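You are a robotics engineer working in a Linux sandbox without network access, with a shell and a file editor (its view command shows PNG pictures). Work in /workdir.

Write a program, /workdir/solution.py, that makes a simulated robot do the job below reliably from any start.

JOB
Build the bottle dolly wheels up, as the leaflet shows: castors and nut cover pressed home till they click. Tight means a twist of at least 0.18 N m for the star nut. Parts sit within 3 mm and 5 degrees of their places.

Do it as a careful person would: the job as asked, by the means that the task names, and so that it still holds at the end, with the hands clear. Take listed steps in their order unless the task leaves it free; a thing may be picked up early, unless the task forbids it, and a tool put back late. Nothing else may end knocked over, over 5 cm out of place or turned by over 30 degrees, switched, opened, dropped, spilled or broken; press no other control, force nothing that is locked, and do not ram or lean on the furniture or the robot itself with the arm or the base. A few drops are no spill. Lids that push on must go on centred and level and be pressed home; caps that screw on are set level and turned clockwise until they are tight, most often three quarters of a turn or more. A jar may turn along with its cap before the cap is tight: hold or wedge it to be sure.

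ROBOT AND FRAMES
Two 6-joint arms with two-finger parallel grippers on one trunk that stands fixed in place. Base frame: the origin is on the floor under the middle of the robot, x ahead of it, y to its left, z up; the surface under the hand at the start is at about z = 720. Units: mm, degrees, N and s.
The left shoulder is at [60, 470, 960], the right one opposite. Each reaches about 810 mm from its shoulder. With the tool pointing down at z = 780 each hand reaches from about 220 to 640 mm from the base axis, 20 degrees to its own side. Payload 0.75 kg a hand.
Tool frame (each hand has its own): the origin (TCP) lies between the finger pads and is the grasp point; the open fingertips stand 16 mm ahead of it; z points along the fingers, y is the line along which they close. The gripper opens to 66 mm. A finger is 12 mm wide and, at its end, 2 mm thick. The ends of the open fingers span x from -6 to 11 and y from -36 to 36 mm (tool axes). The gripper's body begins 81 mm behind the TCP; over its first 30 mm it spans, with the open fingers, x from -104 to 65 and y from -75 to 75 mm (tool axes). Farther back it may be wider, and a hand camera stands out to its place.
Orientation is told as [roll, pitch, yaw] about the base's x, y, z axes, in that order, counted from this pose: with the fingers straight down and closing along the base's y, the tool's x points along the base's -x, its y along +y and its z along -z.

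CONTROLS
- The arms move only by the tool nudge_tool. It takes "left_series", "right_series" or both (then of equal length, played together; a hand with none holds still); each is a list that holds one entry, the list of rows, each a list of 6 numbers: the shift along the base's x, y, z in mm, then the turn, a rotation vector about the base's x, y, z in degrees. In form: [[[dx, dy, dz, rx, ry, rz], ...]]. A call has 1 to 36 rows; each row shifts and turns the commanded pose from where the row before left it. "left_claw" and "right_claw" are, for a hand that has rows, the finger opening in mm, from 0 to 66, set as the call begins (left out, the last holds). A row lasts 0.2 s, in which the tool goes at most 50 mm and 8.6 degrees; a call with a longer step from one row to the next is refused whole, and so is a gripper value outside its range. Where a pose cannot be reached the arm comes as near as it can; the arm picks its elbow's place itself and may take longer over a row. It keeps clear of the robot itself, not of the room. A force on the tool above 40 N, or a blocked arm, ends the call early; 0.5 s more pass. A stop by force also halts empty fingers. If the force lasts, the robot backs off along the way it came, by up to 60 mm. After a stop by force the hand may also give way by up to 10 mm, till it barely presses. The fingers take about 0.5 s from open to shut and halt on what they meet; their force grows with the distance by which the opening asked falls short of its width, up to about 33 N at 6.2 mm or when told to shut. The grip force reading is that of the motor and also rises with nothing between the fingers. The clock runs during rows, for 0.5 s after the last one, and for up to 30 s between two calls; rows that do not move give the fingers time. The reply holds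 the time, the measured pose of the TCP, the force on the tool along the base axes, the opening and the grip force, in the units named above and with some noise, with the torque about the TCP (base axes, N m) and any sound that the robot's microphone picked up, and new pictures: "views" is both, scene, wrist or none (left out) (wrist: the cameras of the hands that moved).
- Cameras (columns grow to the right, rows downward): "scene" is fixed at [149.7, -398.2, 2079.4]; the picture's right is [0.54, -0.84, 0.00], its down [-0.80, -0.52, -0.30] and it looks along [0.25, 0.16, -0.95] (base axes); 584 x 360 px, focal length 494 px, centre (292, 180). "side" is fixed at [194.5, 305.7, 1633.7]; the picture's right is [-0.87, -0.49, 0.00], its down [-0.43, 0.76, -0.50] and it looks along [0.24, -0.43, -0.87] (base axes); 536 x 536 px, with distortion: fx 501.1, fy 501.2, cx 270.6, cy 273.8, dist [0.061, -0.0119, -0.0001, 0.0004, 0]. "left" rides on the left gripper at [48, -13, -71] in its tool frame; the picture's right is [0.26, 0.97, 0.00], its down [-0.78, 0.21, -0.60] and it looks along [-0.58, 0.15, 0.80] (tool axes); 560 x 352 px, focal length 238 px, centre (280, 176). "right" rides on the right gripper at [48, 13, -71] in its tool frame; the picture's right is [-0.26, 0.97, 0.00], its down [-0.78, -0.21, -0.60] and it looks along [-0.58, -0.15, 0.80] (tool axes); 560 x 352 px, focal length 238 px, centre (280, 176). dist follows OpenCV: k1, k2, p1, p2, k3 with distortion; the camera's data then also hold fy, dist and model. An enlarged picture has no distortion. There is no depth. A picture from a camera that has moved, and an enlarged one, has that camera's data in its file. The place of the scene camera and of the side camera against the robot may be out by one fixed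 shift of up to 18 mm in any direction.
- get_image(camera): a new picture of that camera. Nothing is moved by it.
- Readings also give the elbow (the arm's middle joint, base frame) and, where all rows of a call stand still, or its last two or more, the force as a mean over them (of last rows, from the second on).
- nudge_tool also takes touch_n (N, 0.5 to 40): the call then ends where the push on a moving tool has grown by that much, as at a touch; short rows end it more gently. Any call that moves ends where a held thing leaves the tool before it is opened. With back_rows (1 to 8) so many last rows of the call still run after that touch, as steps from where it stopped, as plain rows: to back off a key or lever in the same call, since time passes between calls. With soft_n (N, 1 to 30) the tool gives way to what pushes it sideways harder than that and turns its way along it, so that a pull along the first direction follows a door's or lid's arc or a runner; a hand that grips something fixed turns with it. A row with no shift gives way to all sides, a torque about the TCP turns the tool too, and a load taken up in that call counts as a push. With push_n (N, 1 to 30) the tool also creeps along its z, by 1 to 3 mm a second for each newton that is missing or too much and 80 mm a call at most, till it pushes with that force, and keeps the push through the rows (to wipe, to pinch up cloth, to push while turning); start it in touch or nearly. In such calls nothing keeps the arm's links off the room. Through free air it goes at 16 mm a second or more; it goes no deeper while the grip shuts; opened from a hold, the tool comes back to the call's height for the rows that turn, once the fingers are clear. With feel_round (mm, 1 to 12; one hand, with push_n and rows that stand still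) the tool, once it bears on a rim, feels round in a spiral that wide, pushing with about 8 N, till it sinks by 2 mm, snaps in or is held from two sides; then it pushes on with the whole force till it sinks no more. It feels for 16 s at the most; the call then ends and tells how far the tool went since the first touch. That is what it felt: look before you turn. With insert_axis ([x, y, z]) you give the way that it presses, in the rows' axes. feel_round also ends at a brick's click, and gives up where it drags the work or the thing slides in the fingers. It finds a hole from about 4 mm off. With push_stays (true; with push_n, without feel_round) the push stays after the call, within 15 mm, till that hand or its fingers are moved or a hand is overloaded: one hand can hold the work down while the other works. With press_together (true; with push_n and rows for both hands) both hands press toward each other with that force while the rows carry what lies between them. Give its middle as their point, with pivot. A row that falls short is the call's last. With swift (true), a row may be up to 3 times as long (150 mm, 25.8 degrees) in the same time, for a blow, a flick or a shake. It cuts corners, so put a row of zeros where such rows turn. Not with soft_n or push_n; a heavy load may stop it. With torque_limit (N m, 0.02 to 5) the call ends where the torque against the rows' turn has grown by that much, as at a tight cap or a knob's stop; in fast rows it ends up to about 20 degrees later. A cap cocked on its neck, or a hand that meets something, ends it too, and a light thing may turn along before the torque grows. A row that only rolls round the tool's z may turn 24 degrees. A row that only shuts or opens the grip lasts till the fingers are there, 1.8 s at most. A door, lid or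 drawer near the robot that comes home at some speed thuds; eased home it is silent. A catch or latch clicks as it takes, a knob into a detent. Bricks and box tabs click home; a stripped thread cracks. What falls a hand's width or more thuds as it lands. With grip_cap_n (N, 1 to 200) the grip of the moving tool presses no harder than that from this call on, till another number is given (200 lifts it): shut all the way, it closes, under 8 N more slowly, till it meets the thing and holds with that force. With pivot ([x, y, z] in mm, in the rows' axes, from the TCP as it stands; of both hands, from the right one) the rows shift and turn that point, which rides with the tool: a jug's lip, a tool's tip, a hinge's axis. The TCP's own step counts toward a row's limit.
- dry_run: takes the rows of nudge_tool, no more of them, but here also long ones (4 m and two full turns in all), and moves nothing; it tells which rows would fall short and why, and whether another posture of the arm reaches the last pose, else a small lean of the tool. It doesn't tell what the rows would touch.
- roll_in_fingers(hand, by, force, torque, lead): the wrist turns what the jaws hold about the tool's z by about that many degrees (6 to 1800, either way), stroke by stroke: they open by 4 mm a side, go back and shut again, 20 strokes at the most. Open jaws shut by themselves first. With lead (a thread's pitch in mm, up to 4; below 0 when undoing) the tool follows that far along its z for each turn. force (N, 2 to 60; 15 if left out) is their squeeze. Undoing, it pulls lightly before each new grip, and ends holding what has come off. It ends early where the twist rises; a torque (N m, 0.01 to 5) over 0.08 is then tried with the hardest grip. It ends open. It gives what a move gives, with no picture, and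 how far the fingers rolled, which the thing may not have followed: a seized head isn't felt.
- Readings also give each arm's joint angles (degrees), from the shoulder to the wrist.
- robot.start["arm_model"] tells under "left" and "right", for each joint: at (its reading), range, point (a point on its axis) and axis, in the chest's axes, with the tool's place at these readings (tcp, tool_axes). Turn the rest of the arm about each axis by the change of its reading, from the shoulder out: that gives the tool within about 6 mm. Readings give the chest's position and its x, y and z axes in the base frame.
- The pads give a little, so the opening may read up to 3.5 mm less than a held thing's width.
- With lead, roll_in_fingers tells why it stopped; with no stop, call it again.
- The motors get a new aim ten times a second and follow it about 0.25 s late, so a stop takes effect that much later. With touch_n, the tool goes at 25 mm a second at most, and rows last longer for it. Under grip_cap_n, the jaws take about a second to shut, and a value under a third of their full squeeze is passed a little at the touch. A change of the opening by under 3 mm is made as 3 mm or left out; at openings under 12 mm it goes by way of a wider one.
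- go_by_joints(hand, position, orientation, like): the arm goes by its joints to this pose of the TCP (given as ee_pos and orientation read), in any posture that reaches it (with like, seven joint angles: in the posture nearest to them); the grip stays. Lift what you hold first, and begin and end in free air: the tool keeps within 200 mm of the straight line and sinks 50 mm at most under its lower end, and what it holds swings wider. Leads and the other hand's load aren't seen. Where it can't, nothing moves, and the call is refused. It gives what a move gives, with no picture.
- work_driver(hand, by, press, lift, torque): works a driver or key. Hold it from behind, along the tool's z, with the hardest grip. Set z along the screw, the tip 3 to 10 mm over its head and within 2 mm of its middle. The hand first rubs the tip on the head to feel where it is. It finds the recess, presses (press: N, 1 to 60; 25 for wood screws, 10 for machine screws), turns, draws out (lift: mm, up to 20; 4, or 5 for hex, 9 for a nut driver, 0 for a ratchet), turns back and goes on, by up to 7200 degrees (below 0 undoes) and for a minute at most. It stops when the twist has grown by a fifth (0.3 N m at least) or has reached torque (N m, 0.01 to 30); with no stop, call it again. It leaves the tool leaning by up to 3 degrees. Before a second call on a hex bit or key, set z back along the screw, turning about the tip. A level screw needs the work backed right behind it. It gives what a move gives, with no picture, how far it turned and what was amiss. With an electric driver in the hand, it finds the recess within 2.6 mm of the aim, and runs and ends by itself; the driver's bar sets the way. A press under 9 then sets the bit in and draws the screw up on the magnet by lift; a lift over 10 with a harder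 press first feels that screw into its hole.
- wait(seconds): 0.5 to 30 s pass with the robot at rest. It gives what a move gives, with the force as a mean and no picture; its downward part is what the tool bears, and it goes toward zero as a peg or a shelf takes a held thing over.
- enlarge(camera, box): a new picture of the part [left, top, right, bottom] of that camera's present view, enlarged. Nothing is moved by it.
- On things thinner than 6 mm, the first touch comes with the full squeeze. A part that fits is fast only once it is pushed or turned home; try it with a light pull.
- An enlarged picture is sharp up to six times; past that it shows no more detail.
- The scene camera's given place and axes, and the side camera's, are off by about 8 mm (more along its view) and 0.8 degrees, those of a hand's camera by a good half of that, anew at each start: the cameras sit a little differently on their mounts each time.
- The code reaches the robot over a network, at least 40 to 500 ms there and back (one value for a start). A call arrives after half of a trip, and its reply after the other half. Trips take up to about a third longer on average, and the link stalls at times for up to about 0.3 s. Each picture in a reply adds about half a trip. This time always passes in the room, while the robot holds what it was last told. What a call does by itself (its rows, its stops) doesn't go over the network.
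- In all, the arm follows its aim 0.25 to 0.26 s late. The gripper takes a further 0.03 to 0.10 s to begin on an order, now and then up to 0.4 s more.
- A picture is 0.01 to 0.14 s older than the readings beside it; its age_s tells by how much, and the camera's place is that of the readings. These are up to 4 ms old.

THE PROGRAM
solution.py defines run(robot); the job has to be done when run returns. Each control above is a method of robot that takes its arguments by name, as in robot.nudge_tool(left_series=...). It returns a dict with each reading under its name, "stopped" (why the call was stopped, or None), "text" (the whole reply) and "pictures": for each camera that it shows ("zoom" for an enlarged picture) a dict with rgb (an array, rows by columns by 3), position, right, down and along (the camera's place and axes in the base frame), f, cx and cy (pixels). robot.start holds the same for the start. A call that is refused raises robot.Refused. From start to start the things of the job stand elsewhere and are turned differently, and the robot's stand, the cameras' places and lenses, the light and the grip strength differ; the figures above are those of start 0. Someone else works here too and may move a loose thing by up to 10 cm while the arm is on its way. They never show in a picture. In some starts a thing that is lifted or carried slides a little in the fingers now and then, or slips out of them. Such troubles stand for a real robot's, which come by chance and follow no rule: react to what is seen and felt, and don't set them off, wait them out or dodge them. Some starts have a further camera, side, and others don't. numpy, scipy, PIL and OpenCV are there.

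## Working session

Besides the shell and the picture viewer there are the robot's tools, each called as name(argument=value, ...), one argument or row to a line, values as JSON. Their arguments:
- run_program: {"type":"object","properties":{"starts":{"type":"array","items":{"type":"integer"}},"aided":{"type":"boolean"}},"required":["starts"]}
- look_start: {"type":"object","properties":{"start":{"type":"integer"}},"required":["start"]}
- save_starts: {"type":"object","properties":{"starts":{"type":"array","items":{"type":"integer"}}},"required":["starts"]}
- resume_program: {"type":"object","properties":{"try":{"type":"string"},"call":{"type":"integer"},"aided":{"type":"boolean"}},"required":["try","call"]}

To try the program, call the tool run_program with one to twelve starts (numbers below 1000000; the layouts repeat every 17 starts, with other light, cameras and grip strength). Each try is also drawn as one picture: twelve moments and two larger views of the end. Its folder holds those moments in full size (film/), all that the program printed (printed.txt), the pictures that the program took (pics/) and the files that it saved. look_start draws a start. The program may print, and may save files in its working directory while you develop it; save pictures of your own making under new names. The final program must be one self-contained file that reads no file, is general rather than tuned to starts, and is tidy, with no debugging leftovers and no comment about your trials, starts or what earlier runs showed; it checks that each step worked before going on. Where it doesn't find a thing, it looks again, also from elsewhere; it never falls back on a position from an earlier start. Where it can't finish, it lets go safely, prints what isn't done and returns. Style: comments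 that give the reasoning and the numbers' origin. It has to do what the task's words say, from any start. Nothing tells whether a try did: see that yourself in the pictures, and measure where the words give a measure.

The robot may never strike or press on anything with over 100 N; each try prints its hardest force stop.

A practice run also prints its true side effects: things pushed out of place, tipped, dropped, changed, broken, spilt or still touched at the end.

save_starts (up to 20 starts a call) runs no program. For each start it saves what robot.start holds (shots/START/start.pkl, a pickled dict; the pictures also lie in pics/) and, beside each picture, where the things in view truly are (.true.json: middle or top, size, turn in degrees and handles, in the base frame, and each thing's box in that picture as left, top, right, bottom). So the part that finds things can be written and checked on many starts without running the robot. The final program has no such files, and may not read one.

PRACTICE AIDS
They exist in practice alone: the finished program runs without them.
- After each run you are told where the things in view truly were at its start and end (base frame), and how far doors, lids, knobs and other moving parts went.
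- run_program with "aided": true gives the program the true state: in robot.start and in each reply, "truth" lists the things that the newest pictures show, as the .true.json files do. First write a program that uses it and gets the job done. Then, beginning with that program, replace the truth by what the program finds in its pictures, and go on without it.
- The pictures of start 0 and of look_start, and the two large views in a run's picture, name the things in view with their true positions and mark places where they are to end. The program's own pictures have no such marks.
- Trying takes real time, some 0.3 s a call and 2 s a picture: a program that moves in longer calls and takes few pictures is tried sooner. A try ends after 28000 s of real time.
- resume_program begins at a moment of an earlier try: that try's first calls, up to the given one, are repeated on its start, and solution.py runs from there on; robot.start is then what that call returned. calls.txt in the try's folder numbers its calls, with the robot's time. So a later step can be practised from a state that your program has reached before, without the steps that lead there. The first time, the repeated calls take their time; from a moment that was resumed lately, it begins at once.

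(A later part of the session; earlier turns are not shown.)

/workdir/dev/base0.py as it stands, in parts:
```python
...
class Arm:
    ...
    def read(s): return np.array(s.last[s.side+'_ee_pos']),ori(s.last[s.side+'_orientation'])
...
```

View /workdir/view/b.png

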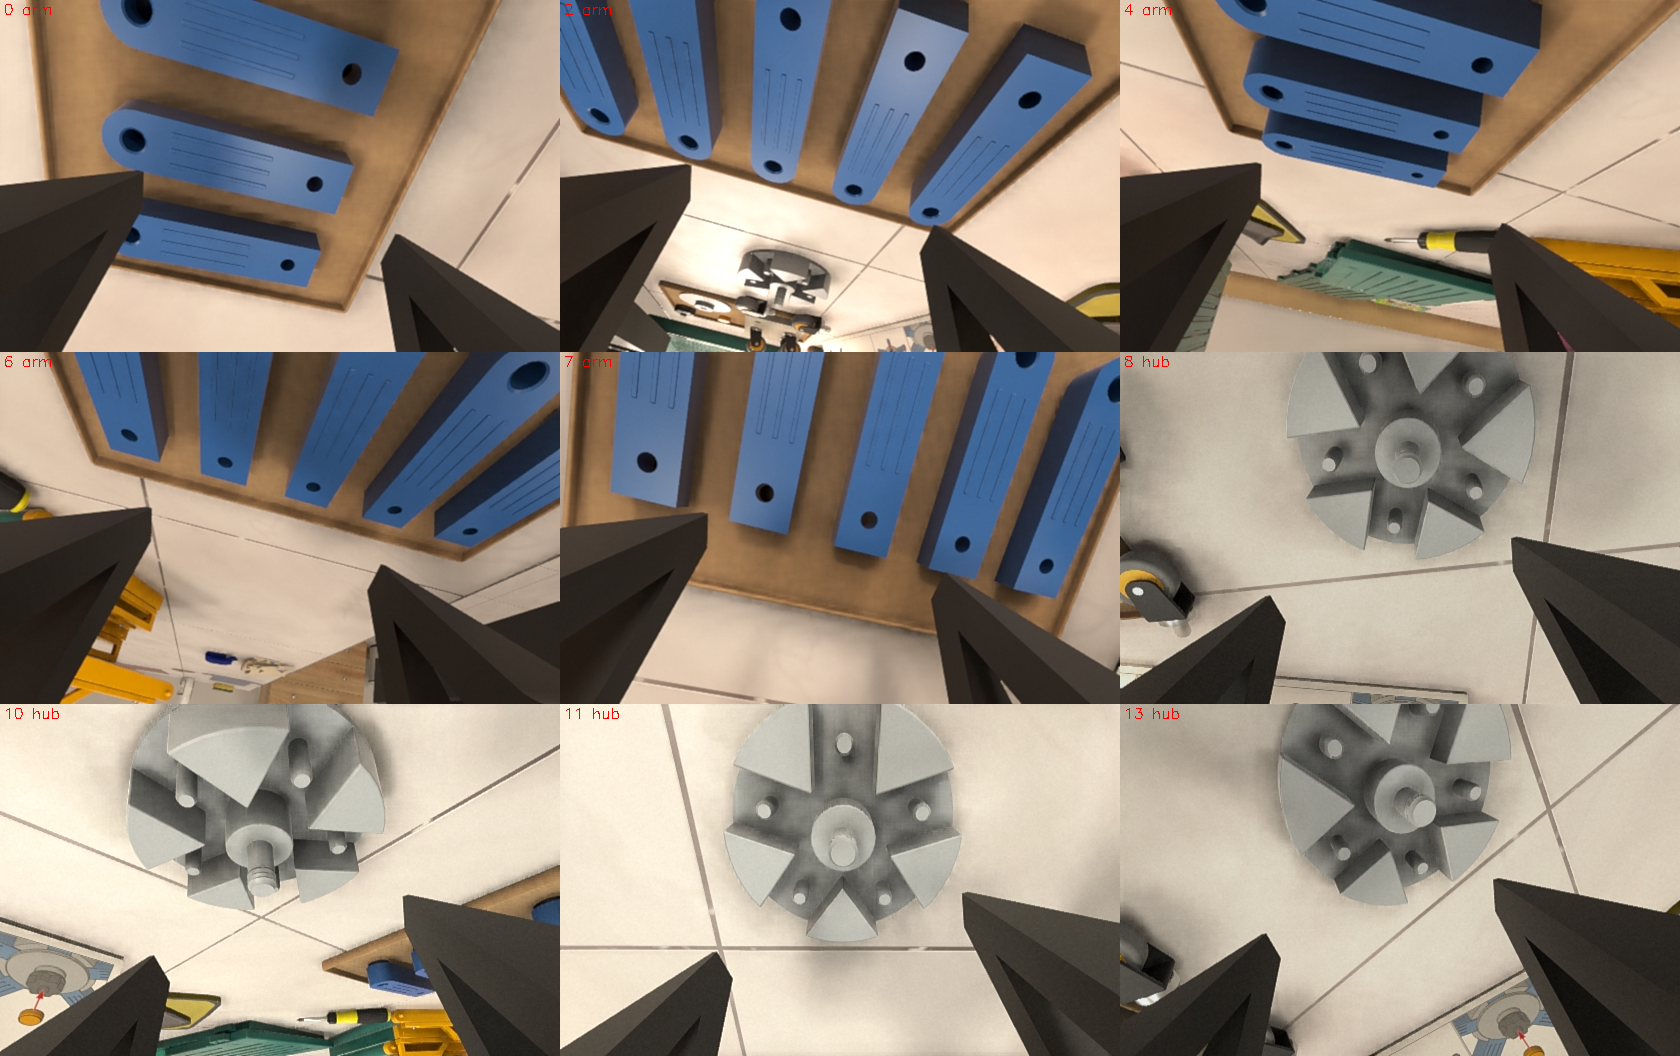

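View /workdir/view/a.png

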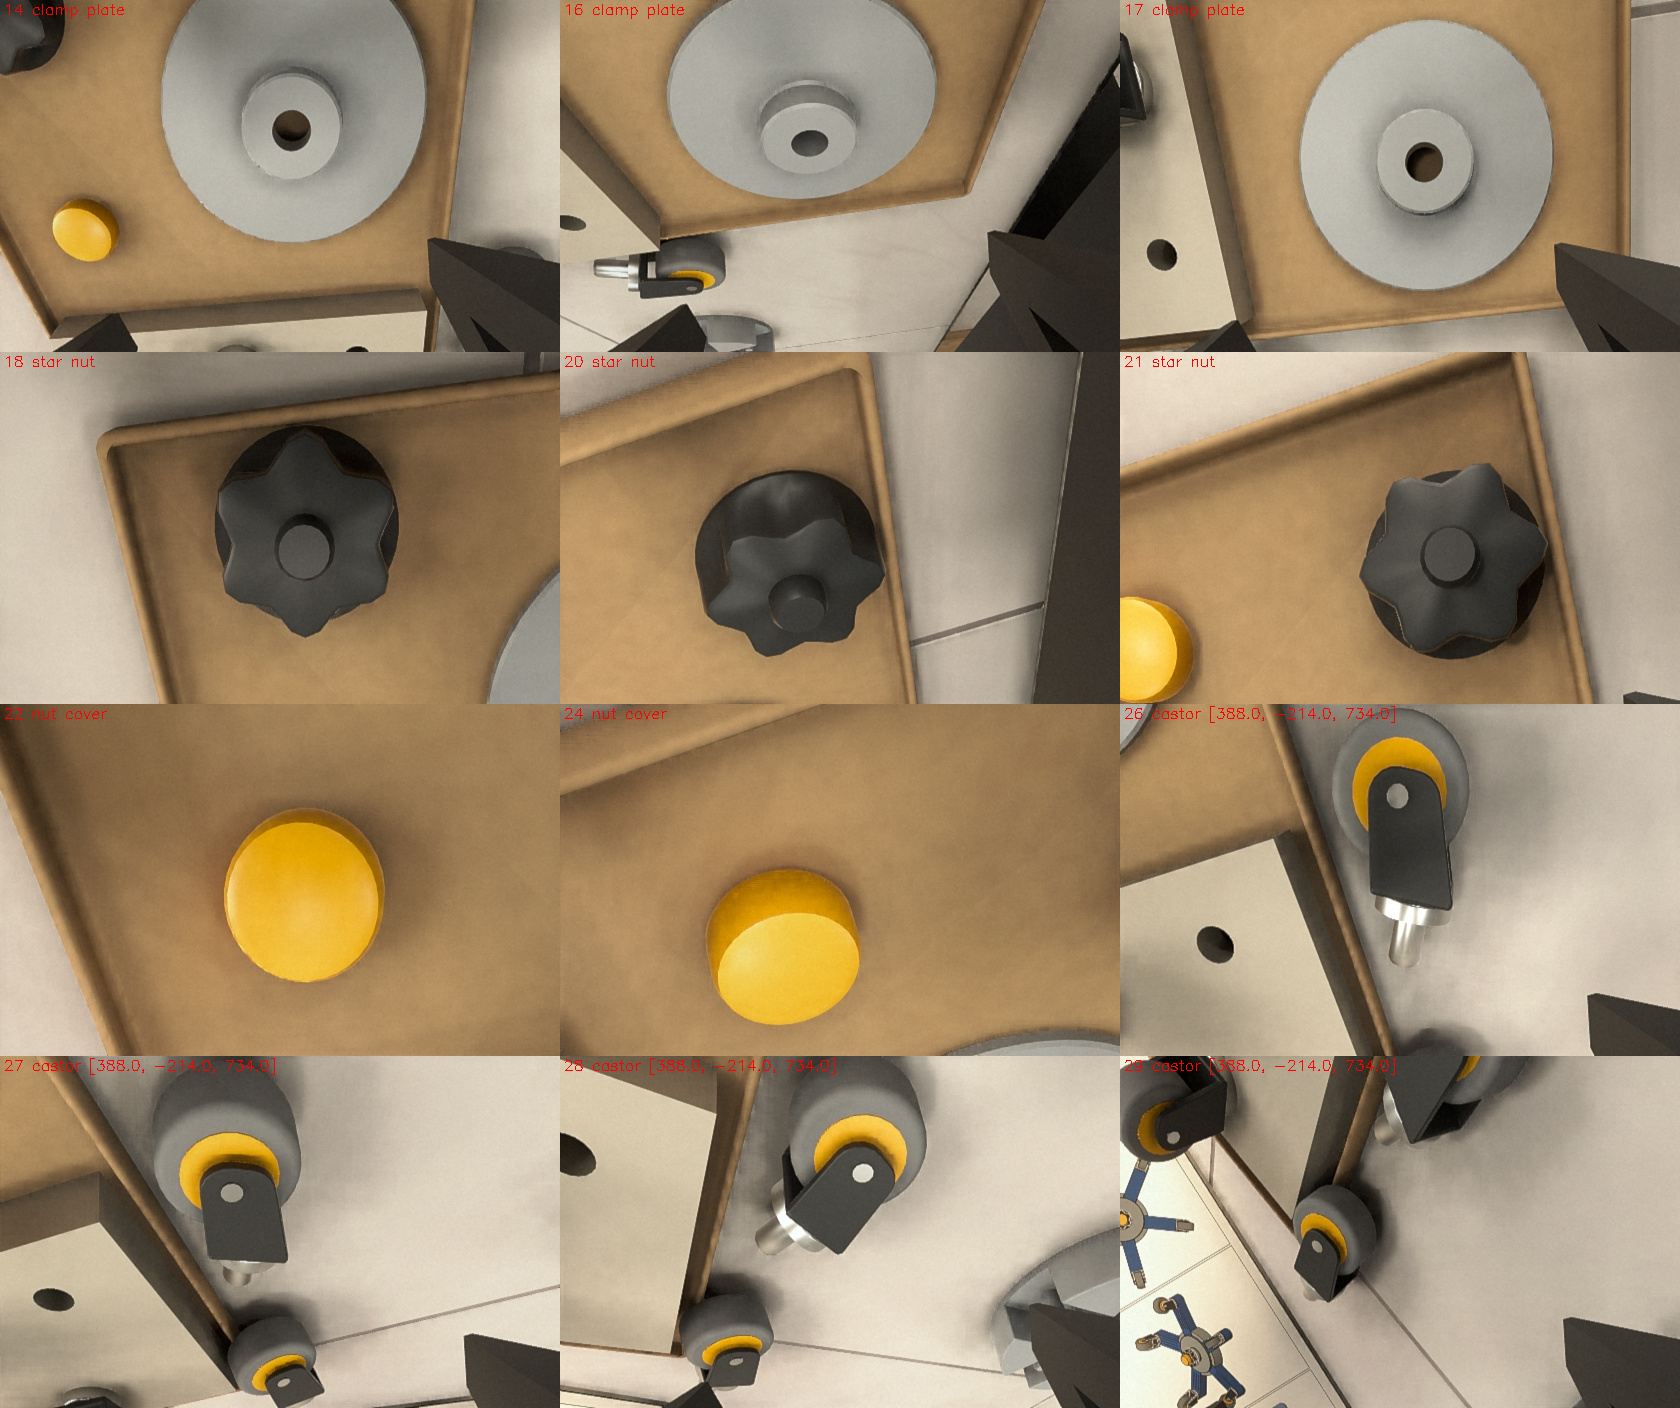

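```bash
mkdir -p /workdir/src; cd /workdir; cat > src/a_geom.py <<'EOF'
import itertools

import cv2
import numpy as np
from scipy.spatial import ConvexHull
from scipy.spatial.transform import Rotation

# ---------------------------------------------------------------------------------------------
# Geometry. Poses are 4 x 4 matrices, lengths mm, angles degrees.
# ---------------------------------------------------------------------------------------------

UP = np.array([0.0, 0.0, 1.0])
DOWN_AXES = np.diag([-1.0, 1.0, -1.0])  # the tool's axes at orientation [0, 0, 0]


def unit(v):
    v = np.asarray(v, float)
    return v / np.maximum(np.linalg.norm(v, axis=-1, keepdims=True), 1e-12)


def rot(vector):
    return Rotation.from_rotvec(np.asarray(vector, float), degrees=True).as_matrix()


def rotvec(matrix):
    return Rotation.from_matrix(matrix).as_rotvec(degrees=True)


def about(axis, angle):
    """Rotation about the x, y or z axis (0, 1, 2); the angle may be an array."""
    angle = np.radians(np.asarray(angle, float))
    i, j = (axis + 1) % 3, (axis + 2) % 3
    m = np.zeros(angle.shape + (3, 3))
    m[..., axis, axis] = 1
    m[..., i, i] = m[..., j, j] = np.cos(angle)
    m[..., j, i] = np.sin(angle)
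    m[..., i, j] = -np.sin(angle)
    return m


def rx(angle):
    return about(0, angle)


def ry(angle):
    return about(1, angle)


def rz(angle):
    return about(2, angle)


def pose(position=(0, 0, 0), axes=None):
    position = np.asarray(position, float)
    axes = np.eye(3) if axes is None else np.asarray(axes)
    t = np.zeros(np.broadcast_shapes(position.shape[:-1], axes.shape[:-2]) + (4, 4))
    t[..., :3, :3], t[..., :3, 3], t[..., 3, 3] = axes, position, 1
    return t


def inv(t):
    back = np.swapaxes(t[..., :3, :3], -1, -2)
    return pose(-(back @ t[..., :3, 3:])[..., 0], back)


def place(t, points):
    return np.asarray(points, float) @ t[:3, :3].T + t[:3, 3]


def shifted(t, shift):
    return pose(shift) @ t


def turned(t, vector, centre):
    """The pose t, turned by a rotation vector about a point."""
    return pose(centre, rot(vector)) @ pose(-np.asarray(centre, float)) @ t


def heading(v):
    return np.degrees(np.arctan2(v[..., 1], v[..., 0]))


def wrap(angle, period=360.0):
    return (angle + period / 2) % period - period / 2


def angle_between(a, b):
    return np.degrees(np.arccos(np.clip(np.sum(unit(a) * unit(b), -1), -1, 1)))


def swing(a, b):
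    """The smallest rotation vector that takes direction a to direction b."""
    return unit(np.cross(a, b)) * angle_between(a, b)


def circle(radius, centre=(0, 0), start=0.0, end=360.0, step=10.0):
    a = np.radians(np.linspace(start, end, int(np.ceil(abs(end - start) / step)) + 1))
    return np.stack([np.cos(a), np.sin(a)], 1) * radius + centre


def prism(outline, low, high):
    return np.vstack([np.c_[outline, np.full(len(outline), float(z))] for z in (low, high)])


def lathe(profile, centre=(0, 0), step=10.0):
    """Corners of a body of revolution about z from its (radius, height) pairs."""
    return np.vstack([prism(circle(r, centre, step=step)[:-1], z, z) for r, z in profile])


def box(x, y, z):
    return np.array(list(itertools.product(x, y, z)), float)
EOF
cat > src/b_shape.py <<'EOF'


# ---------------------------------------------------------------------------------------------
# Shapes: unions of convex solids, with samples along the edges that a picture can show.
# ---------------------------------------------------------------------------------------------

class Shape:
    """A part's model. Each solid is (corners, colour); each hole is (centre, radius) of a rim
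    in a face that looks along z, or with a third entry, along that direction."""

    def __init__(self, solids, holes=(), spacing=1.5):
        self.corners, self.planes, self.colours = [], [], []
        edges, skin = [], []
        for corners, colour in solids:
            hull = ConvexHull(np.unique(np.round(corners, 6), axis=0))
            self.corners.append(hull.points[hull.vertices])
            self.planes.append(np.unique(np.round(hull.equations, 5), axis=0))
            self.colours.append(colour)
            edges += self._hull_edges(hull)
            skin.append(self._hull_skin(hull, 2 * spacing))
        for centre, radius, *facing in holes:
            normal = np.array(facing[0], float) if facing else UP
            axes = rot(swing(UP, normal)) if normal[2] > -0.99 else rx(180)
            rim = np.c_[circle(radius), np.zeros(37)] @ axes.T + centre
            edges += [(a, b, normal, normal, True) for a, b in zip(rim, rim[1:])]
        self._sample_edges(edges, spacing)
        self.skin, self.skin_normals = (np.vstack(c) for c in zip(*skin))
        self.skin_colours = np.repeat(self.colours, [len(s[0]) for s in skin])
        outer = self.depth(self.skin + 0.2 * self.skin_normals) < 0
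        self.skin, self.skin_normals = self.skin[outer], self.skin_normals[outer]
        self.skin_colours = self.skin_colours[outer]
        every = np.vstack(self.corners)
        self.hull = every[ConvexHull(every).vertices]
        self.centre = (every.min(0) + every.max(0)) / 2
        self.radius = np.linalg.norm(every - self.centre, axis=1).max()

    @staticmethod
    def _hull_edges(hull):
        """Edges as (end, end, normal, normal, sharp). A soft edge shows only as an outline."""
        found = []
        for face, others in enumerate(hull.neighbors):
            for opposite, other in enumerate(others):
                n1, n2 = hull.equations[face, :3], hull.equations[other, :3]
                if other > face and n1 @ n2 < 0.9999:
                    a, b = hull.points[np.delete(hull.simplices[face], opposite)]
                    found.append((a, b, n1, n2, n1 @ n2 < 0.8))
        return found

    @staticmethod
    def _hull_skin(hull, spacing):
        """Points spread evenly over the surface, with their normals."""
        a, b, c = np.moveaxis(hull.points[hull.simplices], 1, 0)
        area = np.cumsum(np.linalg.norm(np.cross(b - a, c - a), axis=1) / 2)
        k = np.arange(int(area[-1] / spacing ** 2) + 1) + 0.5
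        face = np.searchsorted(area, k / len(k) * area[-1])
        u, v = np.sqrt(k * 0.7548776662 % 1)[:, None], (k * 0.5698402910 % 1)[:, None]
        return a[face] * (1 - u) + (b[face] * (1 - v) + c[face] * v) * u, hull.equations[face, :3]

    def _sample_edges(self, edges, spacing):
        a, b, n1, n2, sharp = (np.array(c) for c in zip(*edges))
        length = np.linalg.norm(b - a, axis=1)
        count = np.maximum(1, np.round(length / spacing).astype(int))
        e = np.repeat(np.arange(len(a)), count)
        part = np.concatenate([(np.arange(n) + 0.5) / n for n in count])[:, None]
        points = a[e] + (b - a)[e] * part
        keep = self.depth(points) < 0.1
        e = e[keep]
        self.points, self.tangents = points[keep], unit(b - a)[e]
        self.normals, self.sharp = np.stack([n1[e], n2[e]]), sharp[e]
        self.lengths = (length / count)[e]

    def depth(self, points):
        """How far each point lies inside the shape (below 0: about how far outside)."""
        return np.max([-(points @ p[:, :3].T + p[:, 3]).max(1) for p in self.planes], 0)

    def hides(self, eye, points, swell=-0.15):
        """Whether the shape, grown by swell, lies between the eye and each point."""
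        hidden = np.zeros(len(points), bool)
        rays = eye - points
        for corners, planes in zip(self.corners, self.planes):
            middle = corners.mean(0)
            size = np.linalg.norm(corners - middle, axis=1).max() + max(swell, 0)
            off = np.linalg.norm(np.cross(middle - points, unit(rays)), axis=1)
            near = np.flatnonzero(~hidden & (off < size))
            height = points[near] @ planes[:, :3].T + planes[:, 3] - swell
            slope = rays[near] @ planes[:, :3].T
            cut = -height / np.where(np.abs(slope) < 1e-9, 1e-9, slope)
            enters = np.where(slope < -1e-9, cut, 0).max(1, initial=0)
            leaves = np.where(slope >= -1e-9, cut, 1).min(1, initial=1)
            hidden[near] = enters < leaves
        return hidden

    def visible_edges(self, eye):
        front = np.sum(self.normals * unit(eye - self.points), 2) > 0.02
        seen = np.flatnonzero(np.where(self.sharp, front.any(0), front[0] != front[1]))
        return seen[~self.hides(eye, self.points[seen])]

    def visible_skin(self, eye):
        seen = np.flatnonzero(np.sum(self.skin_normals * unit(eye - self.skin), 1) > 0.25)
        return seen[~self.hides(eye, self.skin[seen])]
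EOF
cat > dev/fit0.py <<'EOF'
# offline: measuring the parts
exec(open('/workdir/src/a_geom.py').read()); exec(open('/workdir/src/b_shape.py').read())
class Pic:
    def __init__(s,p):
        s.rgb=p['rgb']; C=np.array([p['right'],p['down'],p['along']]).T
        U,_,V=np.linalg.svd(C); s.T=pose(p['position'],U@V); s.f=p['f']; s.c=np.array([p['cx'],p['cy']])-0.5
        s.img=cv2.GaussianBlur(np.log(s.rgb.astype(np.float32)+25),(0,0),0.8)
        s.h,s.w=s.rgb.shape[:2]
    def px(s,P): return P[...,:2]/P[...,2:]*s.f+s.c
def lines(pic,shape,T,R):
    M=inv(pic.T)@T; i=shape.visible_edges(inv(M)[:3,3])
    P=place(M,shape.points[i]); u=pic.px(P); t=unit(pic.px(P+0.1*shape.tangents[i]@M[:3,:3].T)-u)
    ok=(u>3).all(1)&(u[:,0]<pic.w-4)&(u[:,1]<pic.h-4); i,P,u,t=i[ok],P[ok],u[ok],t[ok]
    n=t[:,::-1]*[1,-1]; d=np.arange(-R-2,R+3)
    prof=0
    for k in(-1.5,0,1.5):
        g=(u[:,None]+d[None,:,None]*n[:,None]+k*t[:,None]).astype(np.float32)
        prof=prof+cv2.remap(pic.img,g[...,0],g[...,1],cv2.INTER_LINEAR,borderMode=cv2.BORDER_REPLICATE)/3
    g=np.linalg.norm(prof[:,2:]-prof[:,:-2],axis=2)/2
    a,b,c=g[:,:-2],g[:,1:-1],g[:,2:]
    pk=(b>a)&(b>=c); off=d[2:-2]+np.where(pk,0.5*(a-c)/np.minimum(a-2*b+c,-1e-9),0)
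    s=pk*b**2/(b**2+0.03**2)
    return i,P,u,n,off,s
def jac(pic,P,n,c):
    z=P[:,2:]; g=pic.f/z*np.c_[n,-(n*P[:,:2]/z).sum(1)]
    return np.c_[g,np.cross(P-c,g)*np.pi/180]
def fit(pic,shape,T,sched=(10,6,4,2.5,1.5,1.0),prior=(30,30,30,8,8,8)):
    for sg in sched:
        i,P,u,n,off,s=lines(pic,shape,T,int(2.5*sg+2))
        c=place(inv(pic.T)@T,shape.centre); J=jac(pic,P,n,c); x=np.zeros(6)
        for it in range(6):
            w=s*np.exp(-0.5*((off-(J@x)[:,None])/sg)**2); W=w.sum(1); tg=(w*off).sum(1)/(W+1e-9); W=W/(W+0.3)*shape.lengths[i]
            x=np.linalg.solve(J.T@(J*W[:,None])/sg**2/10+np.diag(1/np.array(prior,float)**2),J.T@(W*tg)/sg**2/10)
        R=pic.T[:3,:3]; cw=place(T,shape.centre); T=shifted(turned(T,R@x[3:],cw),R@x[:3])
    w=(s*np.exp(-0.5*((off-(J@x)[:,None])/1.2)**2)).max(1)
    return T,np.average(w,weights=shape.lengths[i])
def multi(pic,shape,T,span=25,step=8,yaws=(0,),**kw):
    best=None
    for yw in yaws:
      T1=T@pose((0,0,0),rz(yw))
      M=inv(pic.T)@T1; i=shape.visible_edges(inv(M)[:3,3]); P=place(M,shape.points[i]); u=pic.px(P); t=unit(pic.px(P+0.1*shape.tangents[i]@M[:3,:3].T)-u)
      im=cv2.GaussianBlur(pic.img,(0,0),1.0); gx=cv2.Sobel(im,-1,1,0)/8; gy=cv2.Sobel(im,-1,0,1)/8
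      A=(gx*gx-gy*gy).sum(2); B=2*(gx*gy).sum(2); N=(gx*gx+gy*gy).sum(2)+0.02**2
      A=cv2.GaussianBlur(A/N,(0,0),3); B=cv2.GaussianBlur(B/N,(0,0),3)
      z=P[:,2].mean(); r=np.arange(-span,span+1,1.5)*pic.f/z; S=np.stack(np.meshgrid(r,r),-1).reshape(-1,1,2)
      g=(u[None]+S).astype(np.float32)
      sc=(cv2.remap(A,g[...,0],g[...,1],1)*(t[:,1]**2-t[:,0]**2)-cv2.remap(B,g[...,0],g[...,1],1)*2*t[:,0]*t[:,1]).mean(1)
      for rep in range(3):
        k=sc.argmax(); sh=S[k,0]; sc[np.linalg.norm(S[:,0]-sh,axis=1)<5*pic.f/z]=-9
        c=place(M,shape.centre); c2=np.r_[(pic.px(c)+sh-pic.c)/pic.f,1]
        T2=pic.T@turned(M,swing(c,c2),np.zeros(3))
        out=fit(pic,shape,T2,**kw)
        if best is None or out[1]>best[1]: best=out
    return best
def draw(pic,shape,T,sc=1,col=(255,0,0),im=None):
    if im is None: im=cv2.resize(pic.rgb,None,fx=sc,fy=sc,interpolation=cv2.INTER_CUBIC)
    M=inv(pic.T)@T; i=shape.visible_edges(inv(M)[:3,3])
    for u in (pic.px(place(M,shape.points[i]))+.5)*sc-.5:
        if abs(u).max()<5000: cv2.circle(im,tuple(np.round(u*16).astype(int)),10,col,-1,cv2.LINE_AA,4)
    return im
def sheet(ims,cols,fn='/workdir/view/a.png'):
    H=max(i.shape[0] for i in ims); W=max(i.shape[1] for i in ims)
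    M=np.zeros(((len(ims)+cols-1)//cols*H,cols*W,3),np.uint8)
    for k,im in enumerate(ims): M[k//cols*H:k//cols*H+im.shape[0],k%cols*W:k%cols*W+im.shape[1]]=im
    cv2.imwrite(fn,M[...,::-1])
def dims(make,par,obs,free,rounds=4,sg=1.5):
    """bundle: shared dimensions, own pose per picture. A dimension's effect is found by nearest edge samples."""
    from scipy.spatial import cKDTree
    par=dict(par)
    for rd in range(rounds):
        sh=make(**par); alt={k:make(**{**par,k:par[k]+0.15}) for k in free}
        H=np.eye(len(free))*0.3; g=np.zeros(len(free)); scs=[]
        mv={}
        for k,a in alt.items():
            d,j=cKDTree(np.c_[a.points,a.normals.sum(0)*2]).query(np.c_[sh.points,sh.normals.sum(0)*2]); v=a.points[j]-sh.points
            v-=a.tangents[j]*(v*a.tangents[j]).sum(1)[:,None]; v[np.linalg.norm(v,axis=1)>0.5]=0; mv[k]=v/0.15
        for o in obs:
            pic=o[0]; o[1],s_=fit(pic,sh,o[1],sched=(3,2,1.5)); scs.append(s_); T=o[1]
            i,P,u,n,off,s=lines(pic,sh,T,8); M=inv(pic.T)@T
            J=jac(pic,P,n,place(M,sh.centre)); D=np.stack([(J[:,:3]*(mv[k][i]@M[:3,:3].T)).sum(1) for k in free],1)
            w=s*np.exp(-0.5*(off/sg)**2); W=w.sum(1); tg=(w*off).sum(1)/(W+1e-9); W=W/(W+0.3)
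            Q=np.linalg.solve(J.T@(J*W[:,None])+np.eye(6)*1e-2,J.T@(np.c_[D,tg]*W[:,None])); E=np.c_[D,tg]-J@Q
            H+=E[:,:-1].T@(E[:,:-1]*W[:,None]); g+=E[:,:-1].T@(W*E[:,-1])
        x=np.clip(np.linalg.solve(H,g),-1,1)
        for k,v in zip(free,x): par[k]+=v
    print('score',np.round(scs,2)); print({k:(round(float(par[k]),2),round(float(e),2)) for k,e in zip(free,np.sqrt(np.diag(np.linalg.inv(H))))})
    return par
def mk_hub(R=62,fl=6,hw=16,wz=24,pr=4,pR=40,pz=24,br=16,bz=26,sr=6,sz=51):
    S=[(lathe([(R,0),(R,fl)],step=6),'grey'),(lathe([(br,fl),(br,bz)]),'grey'),(lathe([(sr,bz),(sr,sz)],step=15),'grey')]
    a=np.degrees(np.arcsin(hw/R))
    for k in range(5):
        M=pose(axes=rz(72*k))
        S.append((place(M,prism(np.vstack([circle(R,start=a,end=72-a,step=6),circle(hw/np.sin(np.radians(36)),start=36,end=36)]),fl,wz)),'grey'))
        S.append((place(M,lathe([(pr,fl),(pr,pz)],(pR,0),step=20)),'grey'))
    return Shape(S)
def mk_arm(L=128,hw=15,z0=6,z1=26,px=-47,pr=4.6,sx=49,sr=5.5,cr=7):
    out=np.vstack([circle(hw,(L/2-hw,0),-90,90),[(-L/2,hw),(-L/2,-hw)]])
    return Shape([(prism(out,z0,z1),'blue'),(lathe([(hw,0),(hw,z0)],(L/2-hw,0)),'blue')],[((px,0,z1),pr),((sx,0,z1),cr)])
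EOF
cat > /tmp/t.py <<'EOF'
exec(open('/workdir/dev/fit0.py').read())
import pickle,time
L=pickle.load(open('/workdir/runs/005_start2/log.pkl','rb'))
sh=mk_hub(); obs=[]
for i in range(8,14):
    pic=Pic(L[i][1]['pic']); t=time.time()
    T,s=multi(pic,sh,pose((404,-31,720),rz(-176)),yaws=(0,18,36,54)); print(i,s,T[:3,3].round(1),rotvec(T[:3,:3]).round(1),time.time()-t); obs.append([pic,T])
par=dict(R=62,fl=6,hw=16,wz=24,pr=4,pR=40,pz=24,br=16,bz=26,sr=6,sz=51)
for sg in (4,2.5,1.5): par=dims(mk_hub,par,obs,[k for k in par if k!='R'],sg=sg)
sh=mk_hub(**par)
sheet([draw(p,sh,T) for p,T in obs],3)
for p,T in obs: print(T[:3,3].round(1),T[:3,2].round(3),heading(T[:3,0]).round(1))
EOF
python3 /tmp/t.py
```

```text
8 0.5754473413198693 [412.6 -28.3 730.3] [  -3.     4.6 -168.4] 0.7523391246795654
9 0.5762342154847023 [405.3 -38.1 724.1] [  -2.6    6.6 -168.3] 0.6939072608947754
10 0.5457180698368778 [418.3 -41.  734.3] [  -3.     6.4 -169.7] 0.7076256275177002
11 0.5943753102152417 [410.4 -21.7 729.8] [  -1.7    3.  -168.5] 0.6614532470703125
12 0.5350993134943716 [416.2 -30.8 736.2] [  -2.9    5.1 -169.9] 0.689805269241333
13 0.5873894376950418 [415.7 -38.  732.2] [  -3.6    5.5 -169.5] 0.6428475379943848
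score [0.73 0.78 0.72 0.71 0.7  0.76]
{'fl': (5.02, 0.23), 'hw': (15.58, 0.01), 'wz': (25.45, 0.23), 'pr': (3.97, 0.02), 'pR': (42.07, 0.02), 'pz': (23.32, 0.24), 'br': (16.98, 0.02), 'bz': (25.6, 0.24), 'sr': (6.66, 0.03), 'sz': (49.99, 0.25)}
score [0.72 0.8  0.75 0.73 0.73 0.78]
{'fl': (3.9, 0.25), 'hw': (15.74, 0.01), 'wz': (25.24, 0.25), 'pr': (3.88, 0.02), 'pR': (42.31, 0.02), 'pz': (23.15, 0.25), 'br': (16.96, 0.02), 'bz': (25.4, 0.26), 'sr': (6.59, 0.03), 'sz': (49.67, 0.27)}
score [0.73 0.8  0.75 0.73 0.73 0.78]
{'fl': (4.18, 0.28), 'hw': (15.75, 0.01), 'wz': (25.5, 0.28), 'pr': (3.94, 0.02), 'pR': (42.31, 0.03), 'pz': (23.54, 0.29), 'br': (16.89, 0.02), 'bz': (25.74, 0.29), 'sr': (6.52, 0.03), 'sz': (49.9, 0.3)}
[413.4 -28.1 728.5] [ 0.018 -0.053  0.998] -168.5
[405.4 -38.1 722.6] [ 0.033 -0.074  0.997] -168.4
[418.3 -41.  733. ] [ 0.041 -0.073  0.997] -169.7
[410.5 -21.3 729.1] [ 0.021 -0.06   0.998] -168.5
[416.2 -30.5 734.7] [ 0.035 -0.06   0.998] -170.0
[415.8 -37.8 731.3] [ 0.034 -0.065  0.997] -169.5
```

View /workdir/view/a.png

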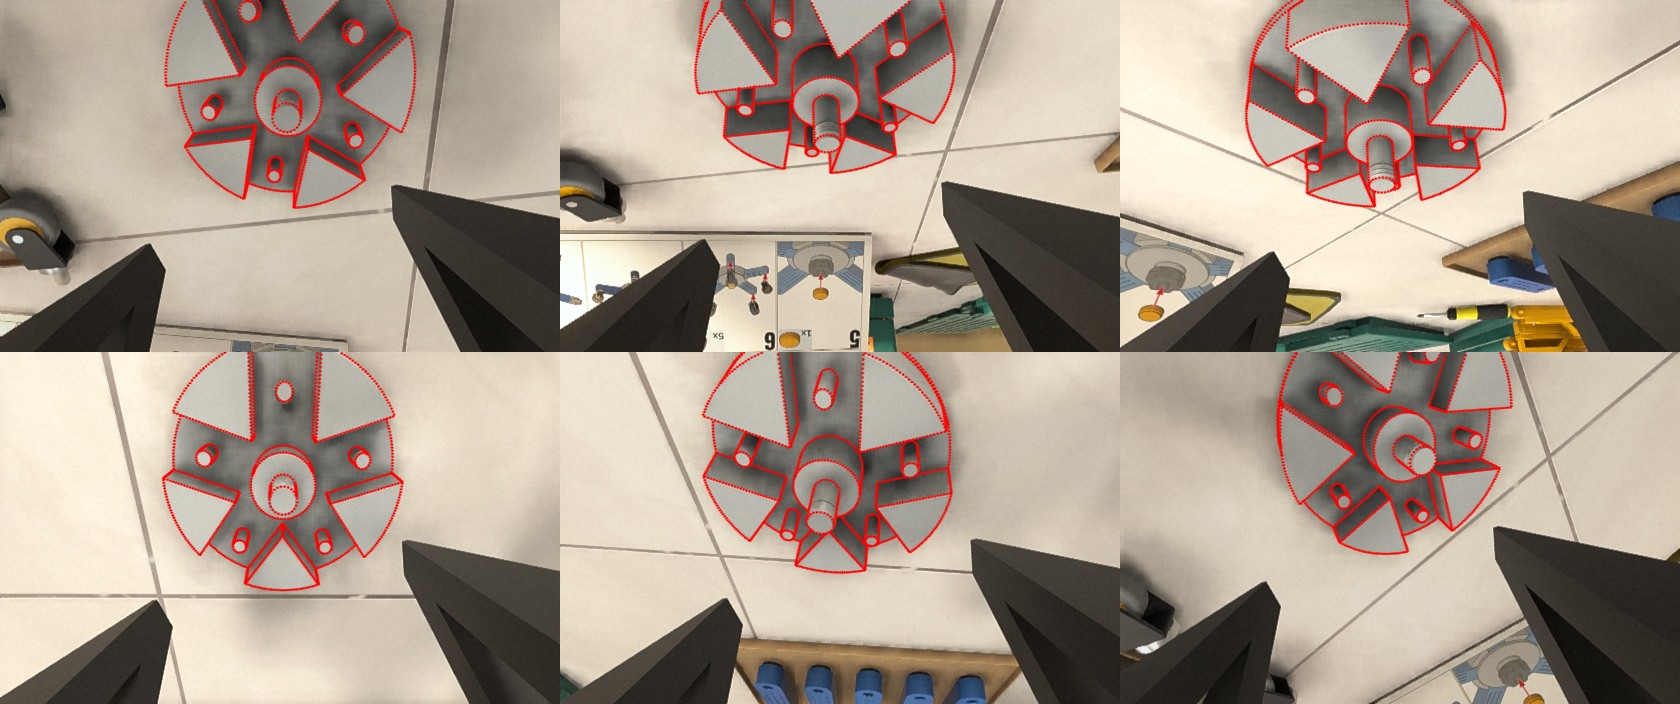

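```bash
cd /workdir; cat >> dev/fit0.py <<'EOF'
def mk_plate(R=52,t=4,br=17,bz=15,hr=7):
    return Shape([(lathe([(R,0),(R,t)],step=6),'grey'),(lathe([(br,t),(br,bz)]),'grey')],[((0,0,bz),hr)])
def mk_cover(R=14,h=11,R2=14):
    return Shape([(lathe([(R,0),(R2,h)]),'yellow')],spacing=1)
def mk_nut(R=23,fz=2,ro=22,ri=17,tz=15,kr=6,kz=21,tw=2.0):
    S=[(lathe([(R,0),(R,fz)]),'dark'),(lathe([(kr,tz),(kr,kz)],step=15),'dark')]
    for k in range(6):
        c=ri*np.cos(np.radians(30)); s=ri/2
        S.append((place(pose(axes=rz(60*k)),prism(np.array([(0,0),(c,s),(ro,tw),(ro,-tw),(c,-s)]),fz,tz)),'dark'))
    return Shape(S,spacing=1)
SIDE=pose(axes=rx(90))  # prism z -> -y, outline y -> z
def mk_castor(sr=4.5,sl=17,cr=11,cz=22,x0=-10,x1=12,bz=25,hw=13,iw=11,wx=10,wz=52,er=10,wr=20,ww=9,wb=4,yr=13,ex=8,ez=50,ar=3,cv=1.0):
    S=[(lathe([(sr-1,0),(sr,1.5),(sr,sl)],step=20),'steel'),(lathe([(cr,sl),(cr,cz)],step=15),'steel')]
    out=np.vstack([circle(er,(ex,ez),0,180,15),[(x0,cz),(x1,cz)]])
    S+=[(place(SIDE,prism(out,s*iw,s*hw)),'dark') for s in(1,-1)]
    S.append((box((x0,x1),(-iw,iw),(cz,bz)),'dark'))
    a=np.radians([0,22,45,68,90]); prof=[(wr-wb+wb*np.cos(t),s*(ww-wb+wb*np.sin(t))) for t in a for s in(1,-1)]
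    S.append((place(SIDE,lathe(prof,(wx,wz))),'tyre'))
    return Shape(S,[((wx,s*ww,wz),yr,(0,s,0)) for s in(1,-1)]+[((wx,s*hw,wz),ar,(0,s,0)) for s in(1,-1)],spacing=1)
EOF
cat > /tmp/t.py <<'EOF'
exec(open('/workdir/dev/fit0.py').read())
import pickle,time
L=pickle.load(open('/workdir/runs/005_start2/log.pkl','rb'))
ims=[]
def job(make,par,fixed,idx,Ts,yaws=(0,),show=2,**kw):
    sh=make(**par); obs=[]
    for i in idx:
      pic=Pic(L[i][1]['pic'])
      for T0 in Ts:
        T,s=multi(pic,sh,T0,yaws=yaws,**kw); print(i,round(s,2),T[:3,3].round(1),T[:3,2].round(2),heading(T[:3,0]).round(1))
        if s>0.3: obs.append([pic,T])
    for sg in (4,2.5,1.5): par=dims(make,par,obs,[k for k in par if k not in fixed],sg=sg)
    sh=make(**par); ims.extend([draw(p,sh,T) for p,T in obs[::max(1,len(obs)//show)][:show]])
job(mk_arm,dict(L=128,hw=15,z0=6,z1=26,px=-47,pr=4.6,sx=49,cr=7),['L'],[0,1,2,3,4,5,7],[pose((378,272,723),rz(-89)@ry(-3))],span=18,show=3)
job(mk_plate,dict(R=52,t=4,br=17,bz=15,hr=7),['R','bz'],[14,15,16,17],[pose((280,-305,724))])
job(mk_cover,dict(R=14,h=11,R2=14),['R'],[22,23,24,25],[pose((315,-405,724))],show=1)
job(mk_nut,dict(R=23,fz=2,ro=22,ri=17,tz=15,kr=6,kz=21,tw=2.0),['R'],[18,19,20,21],[pose((227,-404,724))],yaws=(0,20,40),show=3)
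sheet(ims,3)
EOF
python3 /tmp/t.py
```

```text
0 0.87 [380.9 265.7 725. ] [-0.05  0.04  1.  ] -90.4
1 0.84 [376.1 268.  726.9] [-0.01  0.02  1.  ] -90.8
2 0.87 [378.9 275.5 725.3] [0.01 0.03 1.  ] -89.5
3 0.86 [371.5 265.8 722.3] [0.06 0.09 0.99] -90.7
4 0.34 [374.5 261.3 738.5] [-0.07  0.12  0.99] -91.2
5 0.84 [380.9 265.3 721.7] [-0.03  0.05  1.  ] -90.9
7 0.94 [382.9 275.2 723.4] [0.04 0.05 1.  ] -90.0
score [0.92 0.94 0.92 0.91 0.37 0.89 0.95]
{'hw': (15.35, 0.03), 'z0': (2.04, 0.63), 'z1': (23.4, 0.64), 'px': (-46.01, 0.11), 'pr': (3.89, 0.03), 'sx': (49.03, 0.1), 'cr': (5.16, 0.05)}
score [0.97 0.97 0.95 0.95 0.42 0.93 0.96]
{'hw': (15.16, 0.04), 'z0': (0.9, 0.68), 'z1': (23.05, 0.7), 'px': (-46.32, 0.11), 'pr': (4.23, 0.04), 'sx': (48.77, 0.1), 'cr': (5.36, 0.05)}
score [0.97 0.97 0.95 0.96 0.42 0.93 0.96]
{'hw': (15.12, 0.03), 'z0': (0.2, 0.74), 'z1': (22.61, 0.75), 'px': (-46.39, 0.11), 'pr': (4.33, 0.04), 'sx': (48.91, 0.1), 'cr': (5.48, 0.05)}
14 0.5 [ 279.6 -300.   738.9] [ 0.06 -0.04  1.  ] 1.6
15 0.51 [ 290.2 -295.8  737.8] [-0.07 -0.05  1.  ] -0.6
16 0.65 [ 293.3 -309.3  736.1] [ 0.02 -0.04  1.  ] -1.9
17 0.75 [ 272.1 -292.9  723.9] [-0.    0.04  1.  ] -1.3
score [0.81 0.57 0.73 0.84]
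{'t': (3.76, 0.1), 'br': (18.66, 0.02), 'hr': (6.66, 0.04)}
score [0.82 0.58 0.74 0.88]
{'t': (3.69, 0.1), 'br': (18.6, 0.03), 'hr': (7.03, 0.04)}
score [0.83 0.59 0.74 0.88]
{'t': (3.6, 0.1), 'br': (18.55, 0.03), 'hr': (7.16, 0.04)}
22 0.78 [ 319.8 -401.6  723.5] [ 0.02 -0.08  1.  ] 2.9
23 0.85 [ 321.4 -397.7  723.2] [0.09 0.02 1.  ] -0.1
24 0.81 [ 329.6 -400.3  728.8] [ 0.01 -0.02  1.  ] -1.1
25 0.9 [ 306.8 -394.5  714.9] [0.07 0.06 1.  ] 1.1
score [0.78 0.84 0.83 0.72]
{'h': (10.4, 0.13), 'R2': (13.83, 0.06)}
score [0.81 0.83 0.86 0.75]
{'h': (10.1, 0.13), 'R2': (13.72, 0.06)}
score [0.83 0.79 0.88 0.74]
{'h': (9.8, 0.12), 'R2': (13.55, 0.05)}
18 0.6 [ 229.9 -398.1  732.2] [-0.02 -0.05  1.  ] -13.7
19 0.59 [ 235.3 -395.   728.7] [-0.02 -0.01  1.  ] 44.9
20 0.49 [ 240.5 -406.9  736.4] [ 0.02 -0.02  1.  ] -13.7
21 0.61 [ 217.5 -391.5  725.4] [-0.04 -0.05  1.  ] 47.3
score [0.59 0.56 0.56 0.59]
{'fz': (0.25, 0.08), 'ro': (22.3, 0.02), 'ri': (17.19, 0.02), 'tz': (13.54, 0.08), 'kr': (6.33, 0.02), 'kz': (19.69, 0.1), 'tw': (2.04, 0.02)}
score [0.59 0.56 0.57 0.57]
{'fz': (0.08, 0.08), 'ro': (22.3, 0.02), 'ri': (17.14, 0.02), 'tz': (13.28, 0.08), 'kr': (6.42, 0.02), 'kz': (19.42, 0.1), 'tw': (1.95, 0.02)}
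score [0.59 0.56 0.58 0.58]
{'fz': (0.05, 0.08), 'ro': (22.18, 0.02), 'ri': (17.18, 0.02), 'tz': (13.43, 0.09), 'kr': (6.58, 0.02), 'kz': (19.19, 0.11), 'tw': (1.94, 0.03)}
```

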